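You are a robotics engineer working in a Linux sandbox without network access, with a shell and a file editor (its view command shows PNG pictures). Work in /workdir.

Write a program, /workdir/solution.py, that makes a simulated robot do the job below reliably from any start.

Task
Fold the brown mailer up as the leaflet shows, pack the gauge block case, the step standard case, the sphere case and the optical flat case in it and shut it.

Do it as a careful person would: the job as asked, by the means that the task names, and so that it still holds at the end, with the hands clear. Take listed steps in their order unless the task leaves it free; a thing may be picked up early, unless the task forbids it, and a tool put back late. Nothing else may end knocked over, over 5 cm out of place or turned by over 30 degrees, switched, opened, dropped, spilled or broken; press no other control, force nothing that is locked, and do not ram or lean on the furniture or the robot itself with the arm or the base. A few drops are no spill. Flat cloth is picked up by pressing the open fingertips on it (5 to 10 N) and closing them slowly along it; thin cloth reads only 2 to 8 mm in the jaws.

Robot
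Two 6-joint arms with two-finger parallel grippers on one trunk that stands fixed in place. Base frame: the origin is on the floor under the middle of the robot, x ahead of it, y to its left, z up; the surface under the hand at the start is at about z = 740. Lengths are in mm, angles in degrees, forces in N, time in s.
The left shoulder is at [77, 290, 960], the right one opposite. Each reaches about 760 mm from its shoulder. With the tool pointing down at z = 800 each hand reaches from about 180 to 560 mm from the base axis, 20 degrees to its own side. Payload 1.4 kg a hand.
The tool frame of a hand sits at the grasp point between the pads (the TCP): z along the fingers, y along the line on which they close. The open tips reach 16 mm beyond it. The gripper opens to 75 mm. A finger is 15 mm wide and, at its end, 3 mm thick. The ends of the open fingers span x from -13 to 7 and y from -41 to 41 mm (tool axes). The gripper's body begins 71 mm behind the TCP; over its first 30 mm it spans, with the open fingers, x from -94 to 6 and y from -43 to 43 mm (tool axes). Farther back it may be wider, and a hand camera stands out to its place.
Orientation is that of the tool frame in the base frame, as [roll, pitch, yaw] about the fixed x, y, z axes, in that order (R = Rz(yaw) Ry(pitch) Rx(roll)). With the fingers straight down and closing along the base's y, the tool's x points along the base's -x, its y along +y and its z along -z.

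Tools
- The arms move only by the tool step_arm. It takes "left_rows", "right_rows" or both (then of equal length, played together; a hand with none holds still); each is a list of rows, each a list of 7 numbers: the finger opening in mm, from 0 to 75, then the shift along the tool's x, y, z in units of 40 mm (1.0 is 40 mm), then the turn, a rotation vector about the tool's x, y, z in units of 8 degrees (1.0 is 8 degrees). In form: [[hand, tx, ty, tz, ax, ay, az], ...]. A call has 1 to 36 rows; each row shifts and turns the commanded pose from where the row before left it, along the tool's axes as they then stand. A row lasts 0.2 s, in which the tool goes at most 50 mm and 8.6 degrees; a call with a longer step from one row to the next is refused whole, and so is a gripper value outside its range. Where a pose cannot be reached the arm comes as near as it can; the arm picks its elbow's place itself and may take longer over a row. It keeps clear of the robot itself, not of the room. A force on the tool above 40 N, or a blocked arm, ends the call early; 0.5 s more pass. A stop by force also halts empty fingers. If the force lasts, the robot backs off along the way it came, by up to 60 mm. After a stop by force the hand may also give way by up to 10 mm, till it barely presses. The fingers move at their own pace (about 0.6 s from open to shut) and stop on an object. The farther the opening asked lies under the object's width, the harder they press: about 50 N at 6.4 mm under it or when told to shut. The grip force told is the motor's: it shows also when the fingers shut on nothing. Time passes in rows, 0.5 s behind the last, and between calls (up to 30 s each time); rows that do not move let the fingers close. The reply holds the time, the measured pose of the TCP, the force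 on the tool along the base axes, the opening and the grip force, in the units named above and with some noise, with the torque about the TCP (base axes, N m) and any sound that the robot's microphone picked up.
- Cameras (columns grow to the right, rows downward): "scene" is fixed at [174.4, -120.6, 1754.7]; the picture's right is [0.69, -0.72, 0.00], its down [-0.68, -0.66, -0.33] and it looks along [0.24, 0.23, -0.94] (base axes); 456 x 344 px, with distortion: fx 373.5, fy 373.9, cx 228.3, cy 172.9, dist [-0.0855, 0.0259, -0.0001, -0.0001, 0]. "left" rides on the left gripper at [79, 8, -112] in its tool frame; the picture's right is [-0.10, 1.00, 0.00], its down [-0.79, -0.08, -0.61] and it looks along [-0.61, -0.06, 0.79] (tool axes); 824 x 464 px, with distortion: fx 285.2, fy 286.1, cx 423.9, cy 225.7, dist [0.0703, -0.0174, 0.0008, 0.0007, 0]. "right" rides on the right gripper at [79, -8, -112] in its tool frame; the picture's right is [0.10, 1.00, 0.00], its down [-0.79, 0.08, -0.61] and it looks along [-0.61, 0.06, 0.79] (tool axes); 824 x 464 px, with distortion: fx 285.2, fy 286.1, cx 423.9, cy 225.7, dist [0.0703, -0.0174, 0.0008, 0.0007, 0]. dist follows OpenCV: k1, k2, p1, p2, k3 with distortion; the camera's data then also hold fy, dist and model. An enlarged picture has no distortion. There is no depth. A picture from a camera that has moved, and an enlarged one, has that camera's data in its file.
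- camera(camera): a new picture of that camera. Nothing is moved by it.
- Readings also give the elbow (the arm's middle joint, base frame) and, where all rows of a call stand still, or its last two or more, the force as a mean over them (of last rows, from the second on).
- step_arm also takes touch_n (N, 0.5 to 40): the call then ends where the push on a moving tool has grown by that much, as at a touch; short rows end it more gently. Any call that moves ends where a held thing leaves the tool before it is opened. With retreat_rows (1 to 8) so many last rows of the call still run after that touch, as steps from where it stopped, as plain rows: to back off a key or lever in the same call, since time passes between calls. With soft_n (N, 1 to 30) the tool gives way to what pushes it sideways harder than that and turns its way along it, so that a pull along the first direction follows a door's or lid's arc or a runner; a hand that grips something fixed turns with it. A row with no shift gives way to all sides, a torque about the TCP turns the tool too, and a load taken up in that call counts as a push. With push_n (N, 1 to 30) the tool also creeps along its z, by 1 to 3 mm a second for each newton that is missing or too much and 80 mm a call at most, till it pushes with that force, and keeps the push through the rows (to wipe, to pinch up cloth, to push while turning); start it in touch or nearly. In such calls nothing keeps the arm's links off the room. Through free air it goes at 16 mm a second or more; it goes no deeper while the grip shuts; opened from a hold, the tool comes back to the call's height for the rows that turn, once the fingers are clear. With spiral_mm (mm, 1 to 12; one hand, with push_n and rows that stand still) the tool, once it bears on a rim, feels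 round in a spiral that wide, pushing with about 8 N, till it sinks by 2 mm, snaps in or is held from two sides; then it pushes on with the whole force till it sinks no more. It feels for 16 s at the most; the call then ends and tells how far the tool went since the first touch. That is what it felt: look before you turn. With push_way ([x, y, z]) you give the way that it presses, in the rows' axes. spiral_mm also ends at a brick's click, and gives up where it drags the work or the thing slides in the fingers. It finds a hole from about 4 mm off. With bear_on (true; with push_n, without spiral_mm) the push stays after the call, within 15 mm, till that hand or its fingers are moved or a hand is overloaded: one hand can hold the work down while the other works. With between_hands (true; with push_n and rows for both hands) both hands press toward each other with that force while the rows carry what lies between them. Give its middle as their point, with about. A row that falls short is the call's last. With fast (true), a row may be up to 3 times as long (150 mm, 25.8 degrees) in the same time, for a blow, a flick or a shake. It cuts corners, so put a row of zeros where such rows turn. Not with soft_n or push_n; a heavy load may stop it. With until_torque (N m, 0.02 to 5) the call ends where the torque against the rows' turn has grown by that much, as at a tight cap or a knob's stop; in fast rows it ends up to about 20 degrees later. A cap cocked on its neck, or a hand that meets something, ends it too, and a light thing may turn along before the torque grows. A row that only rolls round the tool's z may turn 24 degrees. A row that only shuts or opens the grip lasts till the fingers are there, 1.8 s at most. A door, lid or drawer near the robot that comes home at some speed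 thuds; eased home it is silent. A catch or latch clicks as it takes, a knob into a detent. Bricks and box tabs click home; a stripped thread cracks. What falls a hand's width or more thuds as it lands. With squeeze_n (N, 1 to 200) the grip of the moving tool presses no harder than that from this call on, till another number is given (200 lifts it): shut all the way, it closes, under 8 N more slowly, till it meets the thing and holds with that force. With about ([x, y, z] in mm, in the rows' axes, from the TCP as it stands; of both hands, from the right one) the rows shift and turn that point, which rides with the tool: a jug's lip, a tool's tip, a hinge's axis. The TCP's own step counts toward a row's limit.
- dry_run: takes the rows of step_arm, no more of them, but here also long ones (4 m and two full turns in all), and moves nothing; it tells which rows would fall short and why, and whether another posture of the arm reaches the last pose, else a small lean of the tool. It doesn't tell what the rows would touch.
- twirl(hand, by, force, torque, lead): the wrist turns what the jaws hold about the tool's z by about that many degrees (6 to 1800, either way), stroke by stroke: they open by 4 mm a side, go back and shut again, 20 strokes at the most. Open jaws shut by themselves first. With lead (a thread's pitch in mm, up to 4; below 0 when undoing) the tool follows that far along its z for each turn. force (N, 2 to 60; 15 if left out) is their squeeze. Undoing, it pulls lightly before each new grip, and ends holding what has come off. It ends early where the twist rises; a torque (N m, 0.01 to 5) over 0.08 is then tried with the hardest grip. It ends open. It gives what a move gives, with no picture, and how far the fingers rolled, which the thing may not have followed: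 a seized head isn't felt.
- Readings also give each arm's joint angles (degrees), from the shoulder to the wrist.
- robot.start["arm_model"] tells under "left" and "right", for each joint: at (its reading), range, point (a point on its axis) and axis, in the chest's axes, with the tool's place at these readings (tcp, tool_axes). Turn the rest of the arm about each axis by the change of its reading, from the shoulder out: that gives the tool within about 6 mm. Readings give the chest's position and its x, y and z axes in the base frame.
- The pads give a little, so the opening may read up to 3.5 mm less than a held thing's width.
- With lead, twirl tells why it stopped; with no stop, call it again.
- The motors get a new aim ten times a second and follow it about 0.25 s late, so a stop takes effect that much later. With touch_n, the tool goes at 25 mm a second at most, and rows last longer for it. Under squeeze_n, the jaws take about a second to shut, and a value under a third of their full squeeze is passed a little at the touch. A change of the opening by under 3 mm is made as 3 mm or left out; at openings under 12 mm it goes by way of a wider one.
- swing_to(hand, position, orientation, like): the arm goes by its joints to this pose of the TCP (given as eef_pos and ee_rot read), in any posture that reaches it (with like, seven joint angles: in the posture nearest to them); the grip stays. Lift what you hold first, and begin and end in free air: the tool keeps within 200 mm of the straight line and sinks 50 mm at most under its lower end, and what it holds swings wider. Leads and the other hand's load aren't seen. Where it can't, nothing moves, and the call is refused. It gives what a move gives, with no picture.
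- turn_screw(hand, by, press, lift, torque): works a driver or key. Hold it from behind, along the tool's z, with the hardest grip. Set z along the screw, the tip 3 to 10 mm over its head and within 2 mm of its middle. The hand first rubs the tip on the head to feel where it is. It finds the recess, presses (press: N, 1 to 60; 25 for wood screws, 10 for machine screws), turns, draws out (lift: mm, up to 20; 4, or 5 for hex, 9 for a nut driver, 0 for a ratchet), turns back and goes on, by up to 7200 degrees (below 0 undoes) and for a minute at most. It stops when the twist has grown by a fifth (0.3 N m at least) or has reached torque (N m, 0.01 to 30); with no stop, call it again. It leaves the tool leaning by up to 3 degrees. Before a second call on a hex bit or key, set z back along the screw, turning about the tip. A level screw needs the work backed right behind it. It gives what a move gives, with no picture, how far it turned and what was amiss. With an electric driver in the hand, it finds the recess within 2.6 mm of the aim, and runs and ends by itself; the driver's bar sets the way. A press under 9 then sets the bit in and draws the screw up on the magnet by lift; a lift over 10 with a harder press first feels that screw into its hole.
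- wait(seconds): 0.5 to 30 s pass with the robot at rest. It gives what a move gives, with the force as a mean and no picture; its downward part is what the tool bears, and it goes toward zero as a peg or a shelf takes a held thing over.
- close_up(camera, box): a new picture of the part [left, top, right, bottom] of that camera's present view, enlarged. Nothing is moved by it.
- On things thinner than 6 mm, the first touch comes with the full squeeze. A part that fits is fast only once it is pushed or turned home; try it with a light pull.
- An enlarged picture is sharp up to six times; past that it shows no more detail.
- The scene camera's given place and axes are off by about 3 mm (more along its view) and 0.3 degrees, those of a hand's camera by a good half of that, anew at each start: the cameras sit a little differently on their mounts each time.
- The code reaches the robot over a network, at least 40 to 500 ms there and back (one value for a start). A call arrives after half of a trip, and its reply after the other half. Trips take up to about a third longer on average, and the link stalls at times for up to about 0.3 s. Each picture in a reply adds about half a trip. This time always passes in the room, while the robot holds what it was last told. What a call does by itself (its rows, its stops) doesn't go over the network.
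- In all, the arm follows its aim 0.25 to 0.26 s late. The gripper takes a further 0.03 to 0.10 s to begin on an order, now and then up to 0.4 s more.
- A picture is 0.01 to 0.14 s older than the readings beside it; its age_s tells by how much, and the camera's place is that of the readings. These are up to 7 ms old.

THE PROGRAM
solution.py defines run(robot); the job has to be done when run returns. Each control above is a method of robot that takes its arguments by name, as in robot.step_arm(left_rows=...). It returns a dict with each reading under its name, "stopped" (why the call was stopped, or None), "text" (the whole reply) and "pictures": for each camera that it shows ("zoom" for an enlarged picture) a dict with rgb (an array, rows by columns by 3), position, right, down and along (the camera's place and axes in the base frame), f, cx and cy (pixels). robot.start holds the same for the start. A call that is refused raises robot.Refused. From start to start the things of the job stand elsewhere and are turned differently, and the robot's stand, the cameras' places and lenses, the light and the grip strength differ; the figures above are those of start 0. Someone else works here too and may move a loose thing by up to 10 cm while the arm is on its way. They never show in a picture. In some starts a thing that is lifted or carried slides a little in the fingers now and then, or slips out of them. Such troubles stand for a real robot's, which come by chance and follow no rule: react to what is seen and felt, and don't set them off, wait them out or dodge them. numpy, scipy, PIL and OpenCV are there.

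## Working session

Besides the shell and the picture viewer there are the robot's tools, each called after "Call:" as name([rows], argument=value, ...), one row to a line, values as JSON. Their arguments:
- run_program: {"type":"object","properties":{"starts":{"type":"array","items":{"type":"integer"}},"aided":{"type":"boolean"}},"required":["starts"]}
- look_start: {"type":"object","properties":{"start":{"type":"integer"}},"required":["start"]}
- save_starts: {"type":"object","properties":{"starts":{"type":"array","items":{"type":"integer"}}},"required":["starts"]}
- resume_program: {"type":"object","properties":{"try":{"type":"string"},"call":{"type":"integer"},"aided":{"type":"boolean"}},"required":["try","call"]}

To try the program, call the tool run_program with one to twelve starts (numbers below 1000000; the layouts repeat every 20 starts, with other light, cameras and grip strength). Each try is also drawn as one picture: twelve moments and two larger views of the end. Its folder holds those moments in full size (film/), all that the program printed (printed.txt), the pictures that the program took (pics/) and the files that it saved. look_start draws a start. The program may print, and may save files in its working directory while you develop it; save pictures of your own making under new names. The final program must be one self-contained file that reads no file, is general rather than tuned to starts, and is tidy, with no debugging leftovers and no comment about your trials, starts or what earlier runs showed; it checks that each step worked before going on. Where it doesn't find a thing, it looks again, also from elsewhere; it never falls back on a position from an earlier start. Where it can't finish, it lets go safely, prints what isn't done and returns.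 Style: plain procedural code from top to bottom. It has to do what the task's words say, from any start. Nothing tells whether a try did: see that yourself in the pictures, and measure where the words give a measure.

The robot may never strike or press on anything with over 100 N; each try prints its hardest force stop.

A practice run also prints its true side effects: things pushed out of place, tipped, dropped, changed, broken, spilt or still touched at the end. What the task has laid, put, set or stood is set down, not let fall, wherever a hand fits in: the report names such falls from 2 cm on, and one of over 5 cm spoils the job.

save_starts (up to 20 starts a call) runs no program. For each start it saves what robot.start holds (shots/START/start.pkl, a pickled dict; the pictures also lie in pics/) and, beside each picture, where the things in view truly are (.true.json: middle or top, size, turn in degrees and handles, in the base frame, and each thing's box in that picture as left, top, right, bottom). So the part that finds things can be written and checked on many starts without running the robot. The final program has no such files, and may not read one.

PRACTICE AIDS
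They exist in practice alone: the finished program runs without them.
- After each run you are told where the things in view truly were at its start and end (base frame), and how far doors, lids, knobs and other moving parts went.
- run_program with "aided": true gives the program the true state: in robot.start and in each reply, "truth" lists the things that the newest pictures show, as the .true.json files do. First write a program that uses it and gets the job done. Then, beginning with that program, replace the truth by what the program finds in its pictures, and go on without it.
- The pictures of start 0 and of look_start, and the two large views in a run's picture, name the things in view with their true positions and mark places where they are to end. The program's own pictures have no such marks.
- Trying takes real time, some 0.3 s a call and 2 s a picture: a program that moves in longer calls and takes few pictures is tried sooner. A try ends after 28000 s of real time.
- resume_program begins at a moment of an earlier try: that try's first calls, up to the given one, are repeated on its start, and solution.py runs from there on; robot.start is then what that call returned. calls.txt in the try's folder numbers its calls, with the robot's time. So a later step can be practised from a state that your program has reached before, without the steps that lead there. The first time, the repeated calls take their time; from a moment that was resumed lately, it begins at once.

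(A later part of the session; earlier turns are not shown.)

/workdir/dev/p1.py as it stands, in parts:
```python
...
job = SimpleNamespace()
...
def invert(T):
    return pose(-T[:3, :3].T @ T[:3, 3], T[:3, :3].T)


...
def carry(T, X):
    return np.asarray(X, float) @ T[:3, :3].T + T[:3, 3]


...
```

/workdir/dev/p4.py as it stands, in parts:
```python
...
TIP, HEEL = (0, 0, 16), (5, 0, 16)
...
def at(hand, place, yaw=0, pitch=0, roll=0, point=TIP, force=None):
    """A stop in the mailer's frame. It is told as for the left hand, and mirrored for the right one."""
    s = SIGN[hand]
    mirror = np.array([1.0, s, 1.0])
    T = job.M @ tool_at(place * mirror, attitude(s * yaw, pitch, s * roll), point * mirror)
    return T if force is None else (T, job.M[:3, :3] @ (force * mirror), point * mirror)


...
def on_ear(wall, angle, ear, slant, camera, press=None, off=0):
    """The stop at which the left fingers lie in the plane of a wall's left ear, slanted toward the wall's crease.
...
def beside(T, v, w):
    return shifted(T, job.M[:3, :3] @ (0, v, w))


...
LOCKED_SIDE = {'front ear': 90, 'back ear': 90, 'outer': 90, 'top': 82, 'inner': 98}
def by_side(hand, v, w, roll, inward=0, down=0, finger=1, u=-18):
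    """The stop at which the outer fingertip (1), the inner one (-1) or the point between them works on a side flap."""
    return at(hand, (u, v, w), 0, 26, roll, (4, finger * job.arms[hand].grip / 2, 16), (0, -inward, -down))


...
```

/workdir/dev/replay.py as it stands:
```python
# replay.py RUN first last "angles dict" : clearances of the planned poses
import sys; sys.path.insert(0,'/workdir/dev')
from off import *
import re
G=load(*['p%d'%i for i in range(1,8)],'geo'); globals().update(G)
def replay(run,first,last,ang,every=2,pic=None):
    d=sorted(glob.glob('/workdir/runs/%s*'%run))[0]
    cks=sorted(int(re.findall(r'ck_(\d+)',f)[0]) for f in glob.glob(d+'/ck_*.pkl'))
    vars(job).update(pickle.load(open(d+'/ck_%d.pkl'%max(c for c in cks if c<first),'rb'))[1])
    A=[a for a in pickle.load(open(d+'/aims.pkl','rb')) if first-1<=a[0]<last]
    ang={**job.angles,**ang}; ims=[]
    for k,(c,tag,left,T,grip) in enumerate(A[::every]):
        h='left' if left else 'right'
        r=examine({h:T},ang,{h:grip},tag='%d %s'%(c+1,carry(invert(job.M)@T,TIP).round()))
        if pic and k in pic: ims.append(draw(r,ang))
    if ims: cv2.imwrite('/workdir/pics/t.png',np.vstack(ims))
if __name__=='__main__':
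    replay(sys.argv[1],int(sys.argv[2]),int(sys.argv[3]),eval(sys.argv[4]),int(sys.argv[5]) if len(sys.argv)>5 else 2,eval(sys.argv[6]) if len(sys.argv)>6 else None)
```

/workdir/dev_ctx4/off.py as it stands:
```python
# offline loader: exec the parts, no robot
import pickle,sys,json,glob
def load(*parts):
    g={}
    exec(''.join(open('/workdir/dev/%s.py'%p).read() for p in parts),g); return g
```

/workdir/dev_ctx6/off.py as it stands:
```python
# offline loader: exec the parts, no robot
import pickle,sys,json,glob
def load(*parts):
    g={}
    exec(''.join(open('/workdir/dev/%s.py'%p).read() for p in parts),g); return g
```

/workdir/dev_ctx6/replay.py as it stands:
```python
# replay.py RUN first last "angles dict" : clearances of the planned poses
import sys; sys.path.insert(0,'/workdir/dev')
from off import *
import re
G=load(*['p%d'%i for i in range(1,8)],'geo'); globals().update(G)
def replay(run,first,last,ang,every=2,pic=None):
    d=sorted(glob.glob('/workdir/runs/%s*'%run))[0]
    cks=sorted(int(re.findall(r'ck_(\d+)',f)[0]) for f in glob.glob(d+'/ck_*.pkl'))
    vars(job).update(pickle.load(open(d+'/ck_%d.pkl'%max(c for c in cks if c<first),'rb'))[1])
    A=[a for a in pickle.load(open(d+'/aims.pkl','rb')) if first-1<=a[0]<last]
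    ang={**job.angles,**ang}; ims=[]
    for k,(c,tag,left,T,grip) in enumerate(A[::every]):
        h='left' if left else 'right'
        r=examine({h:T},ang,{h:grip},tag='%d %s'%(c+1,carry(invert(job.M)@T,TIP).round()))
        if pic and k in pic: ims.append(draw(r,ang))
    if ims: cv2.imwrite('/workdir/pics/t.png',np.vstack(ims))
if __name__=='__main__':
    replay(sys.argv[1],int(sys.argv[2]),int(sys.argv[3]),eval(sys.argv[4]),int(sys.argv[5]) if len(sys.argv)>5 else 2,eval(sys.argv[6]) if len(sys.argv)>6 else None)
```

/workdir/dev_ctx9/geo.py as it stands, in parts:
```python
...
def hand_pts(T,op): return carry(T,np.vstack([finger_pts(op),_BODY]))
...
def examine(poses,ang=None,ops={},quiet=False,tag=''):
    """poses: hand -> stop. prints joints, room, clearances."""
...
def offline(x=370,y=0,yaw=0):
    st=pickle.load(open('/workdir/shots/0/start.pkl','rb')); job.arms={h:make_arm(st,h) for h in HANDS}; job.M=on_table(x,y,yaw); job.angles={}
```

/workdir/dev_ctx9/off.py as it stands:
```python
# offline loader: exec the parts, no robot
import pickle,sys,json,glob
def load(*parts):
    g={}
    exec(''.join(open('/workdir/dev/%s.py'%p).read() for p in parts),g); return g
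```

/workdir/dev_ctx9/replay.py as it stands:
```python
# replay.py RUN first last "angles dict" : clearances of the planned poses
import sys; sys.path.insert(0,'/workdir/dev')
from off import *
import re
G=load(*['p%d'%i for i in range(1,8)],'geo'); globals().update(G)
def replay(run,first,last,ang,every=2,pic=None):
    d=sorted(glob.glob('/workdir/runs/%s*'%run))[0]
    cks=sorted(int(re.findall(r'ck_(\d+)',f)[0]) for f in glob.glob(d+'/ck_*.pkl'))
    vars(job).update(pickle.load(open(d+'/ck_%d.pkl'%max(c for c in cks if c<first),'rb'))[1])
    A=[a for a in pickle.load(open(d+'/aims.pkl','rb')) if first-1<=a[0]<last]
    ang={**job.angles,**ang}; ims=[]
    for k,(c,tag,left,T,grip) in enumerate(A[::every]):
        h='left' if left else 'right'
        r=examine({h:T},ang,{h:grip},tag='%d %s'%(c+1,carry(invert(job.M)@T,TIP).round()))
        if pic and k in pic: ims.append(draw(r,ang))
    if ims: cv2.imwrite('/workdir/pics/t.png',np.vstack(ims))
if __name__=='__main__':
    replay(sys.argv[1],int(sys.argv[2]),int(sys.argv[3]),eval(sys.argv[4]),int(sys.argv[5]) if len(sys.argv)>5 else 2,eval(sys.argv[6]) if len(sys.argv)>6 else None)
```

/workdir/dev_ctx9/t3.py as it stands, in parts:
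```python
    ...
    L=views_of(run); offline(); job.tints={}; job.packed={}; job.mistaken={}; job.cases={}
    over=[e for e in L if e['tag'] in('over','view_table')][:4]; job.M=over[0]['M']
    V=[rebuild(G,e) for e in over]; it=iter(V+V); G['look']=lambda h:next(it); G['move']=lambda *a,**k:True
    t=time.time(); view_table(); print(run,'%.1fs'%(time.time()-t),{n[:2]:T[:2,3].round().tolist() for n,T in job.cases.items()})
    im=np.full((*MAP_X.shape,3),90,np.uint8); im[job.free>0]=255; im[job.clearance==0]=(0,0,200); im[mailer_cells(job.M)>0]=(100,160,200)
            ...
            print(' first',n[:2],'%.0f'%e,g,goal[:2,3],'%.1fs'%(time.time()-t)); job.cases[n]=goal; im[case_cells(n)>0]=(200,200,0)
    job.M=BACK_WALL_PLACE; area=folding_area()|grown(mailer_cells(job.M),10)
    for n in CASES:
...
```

```bash
cd /workdir; python3 dev/fake.py; sed -i "s/\[:4\]; job.M=over/[:6]; job.M=over/; s/BACK_WALL_PLACE/WALL_PLACES['back'][0]/; s/in('over','view_table')\]/in('view_table','<listcomp>') and e['count']>20]/; s/print(run,'%.1fs'%(time.time()-t),/print(run,'edge',job.edge,/" dev/t3.py; python3 dev/t3.py 075_start{0,1,2,3,5,9,14,18}; cat > /tmp/rl.py <<'E'
import sys; sys.path.insert(0,'/workdir/dev')
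from replay import *
offline(408,0,0); ang={'front':88,'back':88,**{'right '+n:a for n,a in LOCKED_SIDE.items()},'left front ear':90,'left back ear':90,'left outer':22,'left top':60}
H=at('right',(-14,33,3),0,27,-15,HEEL,(0,-3.5,-16)); arm=job.arms['left']
for g,s in [(72,(178,110,-40,0,0,-1)),(72,(162,72,-54,0,0,-1)),(72,(120,72,-54,1,0,-1)),(72,(90,75,-54,1.5,.5,-1)),(61,(116,26,-53,2,.5)),(49,(103,39,-45,2.5,.5)),(35,(89.7,46,-40,2.5,1))]:
    arm.grip=g; S=by_side('left',*s); r=examine({'left':S,'right':H},ang,{'left':g},tag=str([carry(invert(job.M)@S[0],(4,k*g/2,16))[1:].round().tolist() for k in (-1,1)]))
for wall,low in (('back',(0,1)),('front',(30,-1))):
    print(wall,[hand_pts(beside(on_ear(wall,0,52,*low),v,w),36)[:,2].min().round(1)-740 for v,w in ((45,5),(38,-3),(6,-3),(0,1))])
E
python3 /tmp/rl.py
```

```text
408
  hold         L room  24 trunk  26 | R room  24 trunk  26
  ears         L room  20 trunk 155 | R room  20 trunk 155
  nudge back   L room  13 trunk 156 | R room  13 trunk 156
  nudge front  L room  20 trunk  83 | R room  20 trunk  83
  crease       L room  26 trunk  57 | R room  20 trunk  36
  roll         L room  23 trunk  64 | R room  23 trunk  64
  lock28       L room  25 trunk  13 | R room  25 trunk  13
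  gripwall     L room  25 trunk  21 | R room  25 trunk  21
  wing         L room   7 trunk 155 | R room   7 trunk 155
  tuck         R room  12 trunk 156
  rim          R room  23 trunk  39
  lid          L room  20 trunk 156
  lid again    L room  20 trunk 156
075_start0 edge 470.0 {'st': [408.0, 315.0], 'sp': [563.0, -236.0], 'ga': [293.0, 298.0], 'op': [369.0, -296.0]}
 second st 0 ('left', 0, 12) [540. 210.] 2.2s
 second ga 7 ('left', 90, 0) [540. 290.] 23.8s
 second op 0 ('right', 0, 12) [ 540. -305.] 2.9s
075_start1 edge 425.0 {'st': [446.0, 356.0], 'sp': [340.0, -234.0], 'ga': [345.0, 319.0], 'op': [548.0, -231.0]}
 first sp 0 ('right', 0, 12) [ 540. -305.] 4.3s
 second st 0 ('left', 0, 38) [540. 210.] 2.1s
 second ga 0 ('left', 0, 12) [540. 290.] 2.7s
 second op 0 ('right', 0, 25) [ 555. -225.] 3.2s
075_start2 edge 485.0 {'st': [517.0, 399.0], 'sp': [438.0, -148.0], 'ga': [338.0, 282.0], 'op': [641.0, -171.0]}
 first sp 0 ('right', 0, 12) [ 555. -220.] 3.8s
 first ga 0 ('left', 0, 12) [540. 315.] 4.9s
 second op 0 ('right', 0, 38) [ 550. -290.] 3.6s
075_start3 edge 525.0 {'st': [423.0, 423.0], 'sp': [534.0, -113.0], 'ga': [671.0, 394.0], 'op': [423.0, -255.0]}
 first sp 0 ('right', 0, 25) [ 555. -220.] 4.2s
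 first op 1 ('right', 0, 25) [ 580. -290.] 6.2s
 second ga 4 ('left', 270, 38) [540. 215.] 3.2s
075_start5 edge 475.0 {'st': [301.0, 265.0], 'sp': [609.0, -180.0], 'ga': [404.0, 360.0], 'op': [525.0, -156.0]}
 first st 6 ('left', 270, 25) [540. 235.] 21.8s
 first op 7 ('right', 0, 12) [ 555. -225.] 14.7s
 second sp 0 ('right', 0, 25) [ 540. -290.] 2.2s
 second ga 0 ('left', 0, 25) [595. 215.] 1.8s
075_start9 edge 530.0 {'st': [348.0, 327.0], 'sp': [540.0, -269.0], 'ga': [462.0, 480.0], 'op': [467.0, -241.0]}
 first st 0 ('left', 0, 12) [540. 335.] 3.3s
 second sp 2 ('right', 270, 12) [ 555. -220.] 1.8s
 second ga 8 ('left', 0, 38) [540. 215.] 1.3s
 second op 0 ('right', 180, 25) [ 580. -290.] 3.2s
075_start14 edge 480.0 {'st': [389.0, 328.0], 'sp': [481.0, -125.0], 'ga': [480.0, 345.0], 'op': [404.0, -194.0]}
 first sp 0 ('right', 0, 12) [ 555. -220.] 4.4s
 first ga 0 ('left', 0, 12) [560. 350.] 6.5s
 first op 0 ('right', 0, 12) [ 550. -290.] 3.6s
 second st 0 ('left', 0, 12) [540. 210.] 2.0s
075_start18 edge 430.0 {'st': [517.0, 380.0], 'sp': [363.0, -312.0], 'ga': [355.0, 328.0], 'op': [339.0, -235.0]}
 first op 1 ('right', 0, 12) [ 555. -270.] 6.5s
 second st 9 ('left', 0, 38) [540. 210.] 1.4s
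 second sp 0 ('right', 0, 38) [ 610. -245.] 2.9s
 second ga 0 ('left', 0, 25) [540. 290.] 2.5s
[[178.0, 110.0], [233.0, 64.0]] l q[-5, 15, 134, 2, 52, 15] room 41 off 6/0 tab 76 x 237 {} | r q[36, 34, 118, -3, 94, 39] room 54 off 66/12 tab 13 x 210 {'floor': 10, 'front': 4, 'right front ear': 3, 'right outer': 1, 'right top': 0, 'right inner': 0} | hands 999 cmd 999
[[162.0, 72.0], [204.0, 14.0]] l q[-6, 31, 139, -23, 39, 23] room 36 off 5/0 tab 21 x 237 {} | r q[36, 34, 118, -3, 94, 39] room 54 off 66/12 tab 13 x 210 {'floor': 10, 'front': 4, 'right front ear': 3, 'right outer': 1, 'right top': 0, 'right inner': 0} | hands 999 cmd 999
[[120.0, 72.0], [162.0, 14.0]] l q[2, 31, 141, -33, 44, 33] room 34 off 6/1 tab 21 x 237 {'left inner': 5} | r q[36, 34, 118, -3, 94, 39] room 54 off 66/12 tab 13 x 210 {'floor': 10, 'front': 4, 'right front ear': 3, 'right outer': 1, 'right top': 0, 'right inner': 0} | hands 126 cmd 999
[[90.0, 75.0], [132.0, 17.0]] l q[8, 31, 141, -37, 48, 39] room 34 off 5/1 tab 24 x 237 {} | r q[36, 34, 118, -3, 94, 39] room 54 off 66/12 tab 13 x 210 {'floor': 10, 'front': 4, 'right front ear': 3, 'right outer': 1, 'right top': 0, 'right inner': 0} | hands 96 cmd 127
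[[79.0, 75.0], [116.0, 26.0]] l q[10, 30, 141, -37, 51, 41] room 34 off 9/2 tab 32 x 237 {'left outer': 9, 'left top': 3, 'left inner': 0} | r q[36, 34, 118, -3, 94, 39] room 54 off 66/12 tab 13 x 210 {'floor': 10, 'front': 4, 'right front ear': 3, 'right outer': 1, 'right top': 0, 'right inner': 0} | hands 86 cmd 116
[[68.0, 74.0], [103.0, 39.0]] l q[16, 24, 138, -26, 60, 39] room 37 off 12/2 tab 48 x 237 {'left inner': -1} | r q[36, 34, 118, -3, 94, 39] room 54 off 66/12 tab 13 x 210 {'floor': 10, 'front': 4, 'right front ear': 3, 'right outer': 1, 'right top': 0, 'right inner': 0} | hands 75 cmd 104
[[63.0, 68.0], [90.0, 46.0]] l q[19, 23, 136, -20, 66, 38] room 39 off 11/2 tab 55 x 237 {'left inner': 0} | r q[36, 34, 118, -3, 94, 39] room 54 off 66/12 tab 13 x 210 {'floor': 10, 'front': 4, 'right front ear': 3, 'right outer': 1, 'right top': 0, 'right inner': 0} | hands 71 cmd 99
back [np.float64(13.5), np.float64(5.5), np.float64(5.5), np.float64(9.5)]
front [np.float64(11.100000000000023), np.float64(3.1000000000000227), np.float64(3.1000000000000227), np.float64(7.100000000000023)]
```

```bash
cd /workdir; cat > /tmp/rl.py <<'E'
import sys; sys.path.insert(0,'/workdir/dev')
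from replay import *
offline(408,0,0); ang={'front':88,'back':88,**{'right '+n:a for n,a in LOCKED_SIDE.items()},'left front ear':90,'left back ear':90,'left outer':90,'left top':80,'left inner':100}
arm=job.arms['left']
for u,v,pitch,roll in ((-14,33,27,-15),(-14,40,26,-10),(-12,42,26,-8),(-12,46,25,-7),(-12,33,26,-10)):
    H=at('right',(u,v,3),0,pitch,roll,HEEL,(0,-3.5,-16)); out=[]
    for g,s in [(25,(89.7,16,0,2.5,5)),(0,(84.8,15,0,0,24,0)),(0,(84.8,15,0,0,-7,0)),(0,(146.5,4,22,0,7,0,-22)),(0,(112,52,0,0,0,0,-22))]:
        arm.grip=g; r=examine({'left':by_side('left',*s),'right':H},ang,{'left':g},quiet=True); out.append('%.0f/%.0f'%(r['hands'],r['cmd']))
    T=invert(job.M)@H[0]
    print(u,v,pitch,roll,out,r['right']['card'],'corner',[carry(T,(6,y,-71)).round().tolist() for y in (-43,43)])
E
python3 /tmp/rl.py; grep -h 'hold [lr](-1[0-9],-\?3[0-9],[0-9]).*F([^)]*,-[12][0-9])' runs/075_start*/log.txt | awk '{print $3,$4,$5}' | sort | awk '{printf "%s ; ", $0}' | cut -c1-2500
```

```text
-14 33 27 -15 ['16/38', '24/45', '24/46', '20/23', '64/78'] {'floor': 10, 'front': 4, 'right front ear': 3, 'right outer': 1, 'right top': 0, 'right inner': 0} corner [[-54.0, -94.0, 66.0], [-54.0, -11.0, 89.0]]
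-14 40 26 -10 ['5/25', '13/35', '13/36', '12/11', '54/67'] {'floor': 11, 'front': 8, 'right front ear': 7, 'right outer': 5, 'right top': 3, 'right inner': 3} corner [[-53.0, -96.0, 72.0], [-53.0, -11.0, 87.0]]
-12 42 26 -8 ['1/20', '8/31', '8/31', '9/6', '50/62'] {'floor': 11, 'front': 10, 'right front ear': 8, 'right outer': 6, 'right top': 3, 'right inner': 3} corner [[-51.0, -95.0, 74.0], [-51.0, -10.0, 86.0]]
-12 46 25 -7 ['5/19', '9/34', '9/30', '11/5', '50/62'] {'floor': 11, 'front': 12, 'lid': 11, 'right front ear': 6, 'right outer': 7, 'right top': 1, 'right inner': 1, 'right wing': 11} corner [[-50.0, -98.0, 76.0], [-50.0, -13.0, 86.0]]
-12 33 26 -10 ['2/20', '6/29', '6/29', '7/7', '47/60'] {'floor': 11, 'front': 8, 'lid': 12, 'right front ear': 6, 'right outer': 4, 'right top': 3, 'right inner': 4, 'right wing': 12} corner [[-51.0, -89.0, 72.0], [-51.0, -4.0, 87.0]]
l(-11,33,4) e(3,-0,1) F(0,1,-15) ; l(-11,33,4) e(3,0,1) F(1,-0,-13) ; l(-11,34,4) e(3,1,1) F(0,0,-16) ; l(-12,34,4) e(2,1,1) F(2,-5,-24) ; l(-13,32,4) e(1,-1,1) F(0,-1,-16) ; l(-13,32,4) e(1,-1,1) F(1,-3,-20) ; l(-13,33,3) e(1,0,-0) F(-2,1,-13) ; l(-13,33,4) e(1,-0,1) F(2,-2,-17) ; l(-13,33,4) e(1,0,1) F(1,-2,-16) ; l(-13,34,4) e(1,1,1) F(-0,0,-14) ; l(-13,34,4) e(1,1,1) F(1,-1,-16) ; l(-13,35,4) e(1,2,1) F(-0,0,-14) ; l(-14,32,3) e(0,-1,-0) F(-1,1,-15) ; l(-14,32,4) e(0,-1,1) F(-1,-1,-13) ; l(-14,33,3) e(0,0,0) F(1,-4,-23) ; l(-14,33,4) e(0,0,1) F(-0,-4,-20) ; l(-14,34,4) e(0,1,1) F(1,-1,-16) ; l(-14,34,4) e(0,1,1) F(1,0,-16) ; l(-14,34,5) e(-0,1,2) F(1,-5,-24) ; l(-14,35,4) e(-0,2,1) F(1,-4,-23) ; l(-14,35,4) e(-0,2,1) F(2,-2,-16) ; l(-14,36,4) e(0,3,1) F(0,-1,-16) ; l(-15,30,2) e(-1,-3,-1) F(-1,-4,-21) ; l(-15,30,4) e(-1,-3,1) F(1,-4,-21) ; l(-15,31,4) e(-1,-2,1) F(4,-4,-23) ; l(-15,33,3) e(-1,-0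,-0) F(1,-0,-15) ; l(-15,33,3) e(-1,-0,-0) F(2,-0,-17) ; l(-15,34,2) e(-1,1,-1) F(0,-0,-15) ; l(-15,34,2) e(-1,1,-1) F(1,-3,-23) ; l(-15,34,3) e(-1,1,-0) F(-0,-1,-13) ; l(-15,35,4) e(-1,2,1) F(2,-3,-22) ; l(-16,33,2) e(-2,0,-1) F(2,-4,-22) ; l(-16,33,3) e(-2,0,-0) F(-1,-0,-14) ; l(-16,34,3) e(-2,1,-0) F(-1,-4,-20) ; l(-16,35,2) e(-2,2,-1) F(-1,1,-15) ; r(-12,-33,5) e(2,0,2) F(1,4,-22) ; r(-12,-33,5) e(2,0,2) F(2,2,-23) ; r(-13,-33,5) e(1,-0,2) F(2,4,-24) ; r(-13,-34,4) e(1,-1,1) F(0,-1,-15) ; r(-14,-32,5) e(0,1,2) F(0,1,-16) ; r(-14,-34,3) e(0,-1,-0) F(-2,-2,-12) ; r(-14,-34,4) e(-0,-1,1) F(1,-2,-14) ; r(-14,-34,5) e(0,-1,2) F(2,5,-24) ; r(-14,-34,5) e(0,-1,2) F(4,4,-25) ; r(-14,-35,2) e(0,-2,-1) F(1,-0,-13) ; r(-15,-31,4) e(-1,2,1) F(1,4,-23) ; r(-15,-32,4) e(-1,1,1) F(-0,4,-21) ; r(-15,-34,5) e(-1,-1,2) F(2,5,-24) ; r(-16,-30,4) e(-2,3,1) F(1,3,-20) ; r(-16,-31,2) e(-2,2,-1) F(-1,3,-18) ; r(-16,-31,2) e(-2,2,-1) F(-3,2,-19) ; r(-16,-32,2) e(-2,1,-1) F(-0,2,-21) ; r(-16,-33,5) e(-2,-0,2) F(2,5,-24) ; r(-16,-34,2) e(-2,-1,-1) F(1,0,-13) ; r(-17,-30,2) e(-3,3,-1) F(-1,4,-19) ; r(-17,-31,2) e(-3,2,-1) F(-0,4,-21) ; r(-17,-31,2) e(-3,2,-1) F(-1,-1,-12) ; r(-17,-33,2) e(-3,-0,-1) F(-1,1,-14) ; 
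```

```bash
cd /workdir && ls && cat dev/r.sh && cat dev/mk.sh && wc -l dev/p*.py dev/dbg.py && ls runs | tail -20
```

```text
__pycache__
dev
dev_ctx4
dev_ctx6
dev_ctx8
dev_ctx9
pics
runs
shots
solution.py
start0
#!/bin/bash
# r.sh - exp | r.sh RUN:CALL[,RUN:CALL...] first last | r.sh RUN:CALL[,...] exp  -> builds solution.py from the parts + dbg + experiment
cd /workdir
P=$(ls dev/p[0-9].py)
if [ "$1" = "-" ]; then dev/mk.sh $P dev/dbg.py dev/$2.py; else
if [ -f dev/$2.py ]; then X=dev/$2.py; else printf "def run(robot):\n    restore(robot); steps($2,$3)\n" > /tmp/x.py; X=/tmp/x.py; fi
dev/mk.sh -c $1 $P dev/dbg.py $X; fi
python3 dev/lint.py
#!/bin/bash
# mk.sh [-c RUN:CALL,RUN:CALL] files...
cd /workdir
CK=""
if [ "$1" = "-c" ]; then CK=$2; shift 2; fi
cat "$@" > solution.py
if [ -n "$CK" ]; then python3 -c "
import base64,zlib,sys
S={}
for item in '$CK'.split(','):
    run,call=item.split(':')
    t=[float(l.split()[1]) for l in open('runs/%s/calls.txt'%run) if l.split()[0]==call][0]
    S[t]=base64.b64encode(zlib.compress(open('runs/%s/ck_%s.pkl'%(run,call),'rb').read()))
print('STATES=%r'%S)" >> solution.py; fi
python3 -m py_compile solution.py
  300 dev/p1.py
  417 dev/p2.py
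   83 dev/p3.py
  498 dev/p4.py
  313 dev/p5.py
  169 dev/p6.py
   51 dev/p7.py
  109 dev/dbg.py
 1940 total
067_start18
067_start3
067_start5
067_start7
067_start9
068_start7
069_start7
070_start7
071_start7
072_start7
073_start7
074_start7
075_start0
075_start1
075_start14
075_start18
075_start2
075_start3
075_start5
075_start9
```

```bash
cd /workdir && cat dev/p1.py
```

```text
"""Folds the brown mailer, packs the four cases in it and shuts it.

Frames: the world is the base frame with the table top at z = TABLE. The mailer's frame lies on the table under the
middle of its floor: u runs toward the lid, v to the left and w up. Lengths are in mm and angles in degrees.
"""
from contextlib import suppress
from types import SimpleNamespace

import cv2
import numpy as np
from scipy.optimize import least_squares
from scipy.spatial.transform import Rotation

TABLE = 740.0
HANDS = ('left', 'right')
SIGN = {'left': 1, 'right': -1}
OTHER = {'left': 'right', 'right': 'left'}
UP = np.array([0.0, 0.0, 1.0])

job = SimpleNamespace()


class Unfinished(Exception):
    """A step did not work, and the job cannot go on."""


class Upset(Exception):
    """A hand was stopped in its work, which has to be begun anew."""


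# ---------------------------------------------------------------- poses

def unit(v):
    v = np.asarray(v, float)
    return v / np.linalg.norm(v)


def pose(p, R=np.eye(3)):
    T = np.eye(4)
    T[:3, :3], T[:3, 3] = R, p
    return T


def invert(T):
    return pose(-T[:3, :3].T @ T[:3, 3], T[:3, :3].T)


def turn(axis, degrees):
    x, y, z = axis
    c, s = np.cos(np.radians(degrees)), np.sin(np.radians(degrees))
    k = 1 - c
    return np.array([[c + x * x * k, x * y * k - z * s, x * z * k + y * s],
                     [y * x * k + z * s, c + y * y * k, y * z * k - x * s],
                     [z * x * k - y * s, z * y * k + x * s, c + z * z * k]])


def turn_of(vector):
    """The rotation of a rotation vector in degrees."""
    return cv2.Rodrigues(np.radians(np.asarray(vector, float)))[0]


def vector_of(R):
    return np.degrees(Rotation.from_matrix(R).as_rotvec())


def carry(T, X):
    return np.asarray(X, float) @ T[:3, :3].T + T[:3, 3]


def nudge(T, d):
    """T shifted and turned a little along its own axes."""
    return T @ pose(d[:3], turn_of(d[3:]))


def blend(A, B, s):
    return pose(A[:3, 3] * (1 - s) + B[:3, 3] * s, A[:3, :3] @ turn_of(vector_of(A[:3, :3].T @ B[:3, :3]) * s))


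def apart(A, B):
    return np.linalg.norm(A[:3, 3] - B[:3, 3]), np.linalg.norm(vector_of(A[:3, :3].T @ B[:3, :3]))


def on_table(x, y, yaw):
    return pose([x, y, TABLE], turn(UP, yaw))


def attitude(yaw=0.0, pitch=0.0, roll=0.0):
    """Fingers down; pitch points them away from the camera's side, roll toward the tool's +y."""
    return turn(UP, yaw) @ turn((1, 0, 0), roll) @ turn((0, 1, 0), -pitch) @ np.diag([-1.0, 1.0, -1.0])


def tool_at(place, R, point=(0, 0, 16)):
    """The tool pose that puts a point of the tool at a place."""
    return pose(np.asarray(place, float) - R @ np.asarray(point, float), R)


# ---------------------------------------------------------------- arms

JOINTS = [0, 1, 3, 4, 5, 6]
STIFFNESS = np.radians([80.0, 80.0, 80.0, 10.0, 10.0, 10.0])     # N m a degree
STRETCHED = np.array([-180, -180, 24, -180, -180, -180])         # the elbow is never straightened further
FRICTION_LAG = np.array([0.1, 0.32, 0.19, 0.15, 0.25, 0.2])      # degrees
# The ways in which an arm differs from its readings: joint zeros, tool mount, base mount and sag under its weight.
USUAL_ERRORS = np.r_[np.zeros(16), 1.3, 0.0, 0.067, 0.0, 0.5, 0.72]
ERROR_SPREAD = np.r_[1, 1, 1, 2, 2, 2, 2, 2, 2, 0.4, 0.4, 1, 8, 8, 3, 0.5, 0.7, 1.2, 0.015, 0.02, 0.12, 0.15]


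def make_arm(start, hand):
    model, chest = start['arm_model'][hand], np.array(start['chest position'])
    U, _, V = np.linalg.svd(np.array(model['tool_axes']).T)
    arm = SimpleNamespace(
        at=np.array(model['at'])[JOINTS], limits=np.array(model['range'])[JOINTS],
        points=np.array(model['point'])[JOINTS] + chest, axes=np.array([unit(model['axis'][j]) for j in JOINTS]),
        tool=pose(np.array(model['tcp']) + chest, U @ V), errors=USUAL_ERRORS.copy(), bias=np.zeros(6),
        lag=np.zeros(6), seat=np.eye(4), grip=0, command=read_pose(start, hand),
        load=np.zeros(6), flex=np.zeros(6), views=[], adrift=False)
    arm.q = solve(arm, arm.command, arm.at)[0]
    arm.aim = true_pose(arm, arm.q)
    return arm


def read_pose(reply, hand):
    return pose(reply[hand + '_eef_pos'], Rotation.from_euler('xyz', reply[hand + '_ee_rot'], degrees=True).as_matrix())


def chain(arm, q):
    """The tool's pose as the motors tell it, with every joint's axis and a point on it."""
    R, p, axes, points = np.eye(3), np.zeros(3), [], []
    for axis, point, angle in zip(arm.axes, arm.points, q - arm.at):
        axes.append(R @ axis)
        points.append(R @ point + p)
        Q = turn(axis, angle)
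        R, p = R @ Q, p + R @ (point - Q @ point)
    return pose(p, R) @ arm.tool, np.array(axes), np.array(points)


def jacobian(axes, points, place):
    return np.vstack([np.cross(axes, place - points).T, axes.T])


def weight_torques(arm, q):
    T, axes, points = chain(arm, q)
    centres = np.array([points[0], points[1:3].mean(0), points[2:4].mean(0), points[4], points[5],
                        carry(T, [-44, 0, -85])])
    masses = np.array([0, 1.2, 1.0, 0.45, 0.35, 0.7])
    beyond = np.cumsum(masses[::-1])[::-1, None]
    levers = np.cumsum((centres * masses[:, None])[::-1], 0)[::-1] - points * beyond
    return (levers[:, 0] * axes[:, 1] - levers[:, 1] * axes[:, 0]) * 0.00981


def true_pose(arm, q, errors=None, torques=None):
    """Where the tool truly is at these joint readings."""
    e = arm.errors if errors is None else errors
    torques = weight_torques(arm, q) if torques is None else torques
    T = nudge(chain(arm, q + e[:6] + np.r_[0, e[18:22], 0] * torques)[0], e[6:12])
    middle = pose([400, 0, TABLE])
    return invert(nudge(middle, e[12:18]) @ invert(middle)) @ T


def solve(arm, T, q):
    """Joint readings for a pose as the motors tell it, and how far they fall short."""
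    scale, low, high = np.array([1, 1, 1, 150, 150, 150.0]), np.maximum(arm.limits[:, 0], STRETCHED), arm.limits[:, 1]
    for _ in range(40):
        F, axes, points = chain(arm, q)
        miss = np.r_[T[:3, 3] - F[:3, 3], np.radians(vector_of(T[:3, :3] @ F[:3, :3].T))] * scale
        if np.abs(miss).max() < 0.03:
            break
        J = jacobian(axes, points, F[:3, 3]) * scale[:, None]
        for _ in range(3):
            step = np.degrees(np.linalg.solve(J.T @ J + (25 + miss @ miss) * np.eye(6), J.T @ miss))
            J[:, (q <= low) & (step < 0) | (q >= high) & (step > 0)] = 0
        q = np.clip(q + step, low, high)
    return q, np.linalg.norm(miss)


def solve_true(arm, T, q):
    """Joint readings at which the tool truly lies at T, and how far they fall short."""
    for _ in range(3):
        before = q
        q, short = solve(arm, T @ invert(true_pose(arm, q)) @ chain(arm, q)[0], q)
        if np.abs(q - before).max() < 3:
            break
    return q, short


def room_in_joints(hand, T):
    """How many degrees the joints have left at a pose; below zero where it is out of reach."""
    arm = job.arms[hand]
    q, short = solve_true(arm, T, np.array([25.0, 45, 80, 45, 90, 0]))
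    return -short if short > 0.5 else min((q - arm.limits[:, 0]).min(), (arm.limits[:, 1] - q).min(), q[2] - 12)


def ease(hand, T):
    """How well a pose suits the arm: the room in its joints, or less where the hand comes near the trunk."""
    return min(room_in_joints(hand, T), *(carry(T, [(98, 0, -121), (-44, 0, -230)])[:, 0] - (155, 190)) / 3)


def joints_now(hand):
    return solve(job.arms[hand], read_pose(job.reply, hand), np.array(job.reply[hand + '_joint angles'])[JOINTS])[0]


def where(hand):
    arm = job.arms[hand]
    return true_pose(arm, joints_now(hand) - arm.flex)


def command_for(arm, T, load):
    """Moves the arm's plan on to T. Gives the pose to command so that it gets there, pressing with the load."""
    q = solve_true(arm, T, arm.q)[0]
    arm.lag = np.clip(arm.lag + (q - arm.q) / 0.5, -1, 1)
    arm.q, arm.aim = q, T
    _, axes, points = chain(arm, q)
    push = jacobian(axes, points, carry(T, load[3:]))[:3].T @ load[:3] / 1000
    arm.flex = push * np.r_[0, arm.errors[18:22], 0]
    return chain(arm, np.clip(q + arm.bias + arm.lag * FRICTION_LAG + push / STIFFNESS + arm.flex, *arm.limits.T))[0]


def row_between(A, B, grip):
    D = invert(A) @ B
    return [float(x) for x in np.r_[grip, D[:3, 3] / 40, vector_of(D[:3, :3]) / 8]]


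def move(ways, step=30.0, **options):
    """Takes each hand through its list of stops, together. A stop is a pose, or a pose with a force and the point of
    the tool that is to exert it. Tells whether the hands got through without being stopped."""
    ways = {hand: way if isinstance(way, list) else [way] for hand, way in ways.items()}
    commands = {hand: [job.arms[hand].command] for hand in ways}
    for i in range(max(map(len, ways.values()))):
        legs = {}
        for hand, way in ways.items():
            arm, stop = job.arms[hand], way[min(i, len(way) - 1)]
            T, load = (stop[0], np.r_[stop[1], stop[2]]) if isinstance(stop, tuple) else (stop, np.r_[0, 0, 0, arm.load[3:]])
            legs[hand] = arm.aim, T, np.r_[arm.load[:3], arm.load[3:] if arm.load[:3].any() else load[3:]], load
            arm.load = load
        count = 1
        for A, B, before, after in legs.values():
            far, turned = apart(A, B)
            count = max(count, int(np.ceil(max(far / step, turned / min(6.5, step / 2), np.linalg.norm(after[:3] - before[:3]) / min(5, step / 3)))))
        for hand, (A, B, before, after) in legs.items():
            for s in np.arange(1, count + 1) / count:
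                commands[hand].append(command_for(job.arms[hand], blend(A, B, s), before + (after - before) * s))
    return play(commands, **options)


def play(commands, **options):
    """Sends the commanded poses as rows, cut to the length that a row may have."""
    hands = list(commands)
    poses = [[commands[hand][0] for hand in hands]]
    for i in range(1, len(commands[hands[0]])):
        pairs = [commands[hand][i - 1:i + 1] for hand in hands]
        count = int(max(max(apart(A, B)[0] / 48, apart(A, B)[1] / 8.3) for A, B in pairs)) + 1
        poses += [[blend(A, B, s) for A, B in pairs] for s in np.arange(1, count + 1) / count]
    for first in range(0, len(poses) - 1, 36):
        part = poses[first:first + 37]
        rows = {hand + '_rows': [row_between(a[k], b[k], job.arms[hand].grip) for a, b in zip(part, part[1:])]
                for k, hand in enumerate(hands)}
        job.reply = job.robot.step_arm(**rows, **options)
        job.heard += job.reply.get('heard', '')
        for k, hand in enumerate(hands):
            job.arms[hand].command = part[-1][k]
            job.arms[hand].adrift |= any(key.startswith(hand) and 'out of reach' in key for key in job.reply)
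        if job.reply['stopped']:
            for hand, arm in job.arms.items():
                arm.load, arm.flex, arm.adrift = np.zeros(6), np.zeros(6), True
                arm.command, arm.q, arm.aim = read_pose(job.reply, hand), joints_now(hand), where(hand)
            return False
    return True


def settle(*hands, within=1.0):
    """Works off what hands in free air lag behind their aims."""
    for _ in range(3):
        off = [hand for hand in hands if within < apart(where(hand), job.arms[hand].aim)[0] < 30]
        if not off:
            break
        for hand in off:
            arm = job.arms[hand]
            miss = arm.q + arm.flex - joints_now(hand)
            arm.bias = np.clip(arm.bias + 0.8 * miss, -1.2, 1.2)
            arm.lag = np.where(np.abs(miss) > 0.08, np.sign(miss), arm.lag)
        move({hand: job.arms[hand].aim for hand in off})


def set_grip(hand, opening, **options):
    arm = job.arms[hand]
    arm.grip = opening
    return play({hand: [arm.command, arm.command]}, **options)


def resync(hand):
    """After a stop the commanded pose is known only roughly: commands it anew, in free air."""
    arm = job.arms[hand]
    if arm.adrift:
        try:
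            angles = Rotation.from_matrix(arm.command[:3, :3]).as_euler('xyz', degrees=True)
            job.reply = job.robot.swing_to(hand=hand, position=arm.command[:3, 3].tolist(), orientation=angles.tolist(),
                                           like=job.reply[hand + '_joint angles'])
            arm.adrift, arm.bias = False, np.zeros(6)
        except job.robot.Refused:
            pass
```

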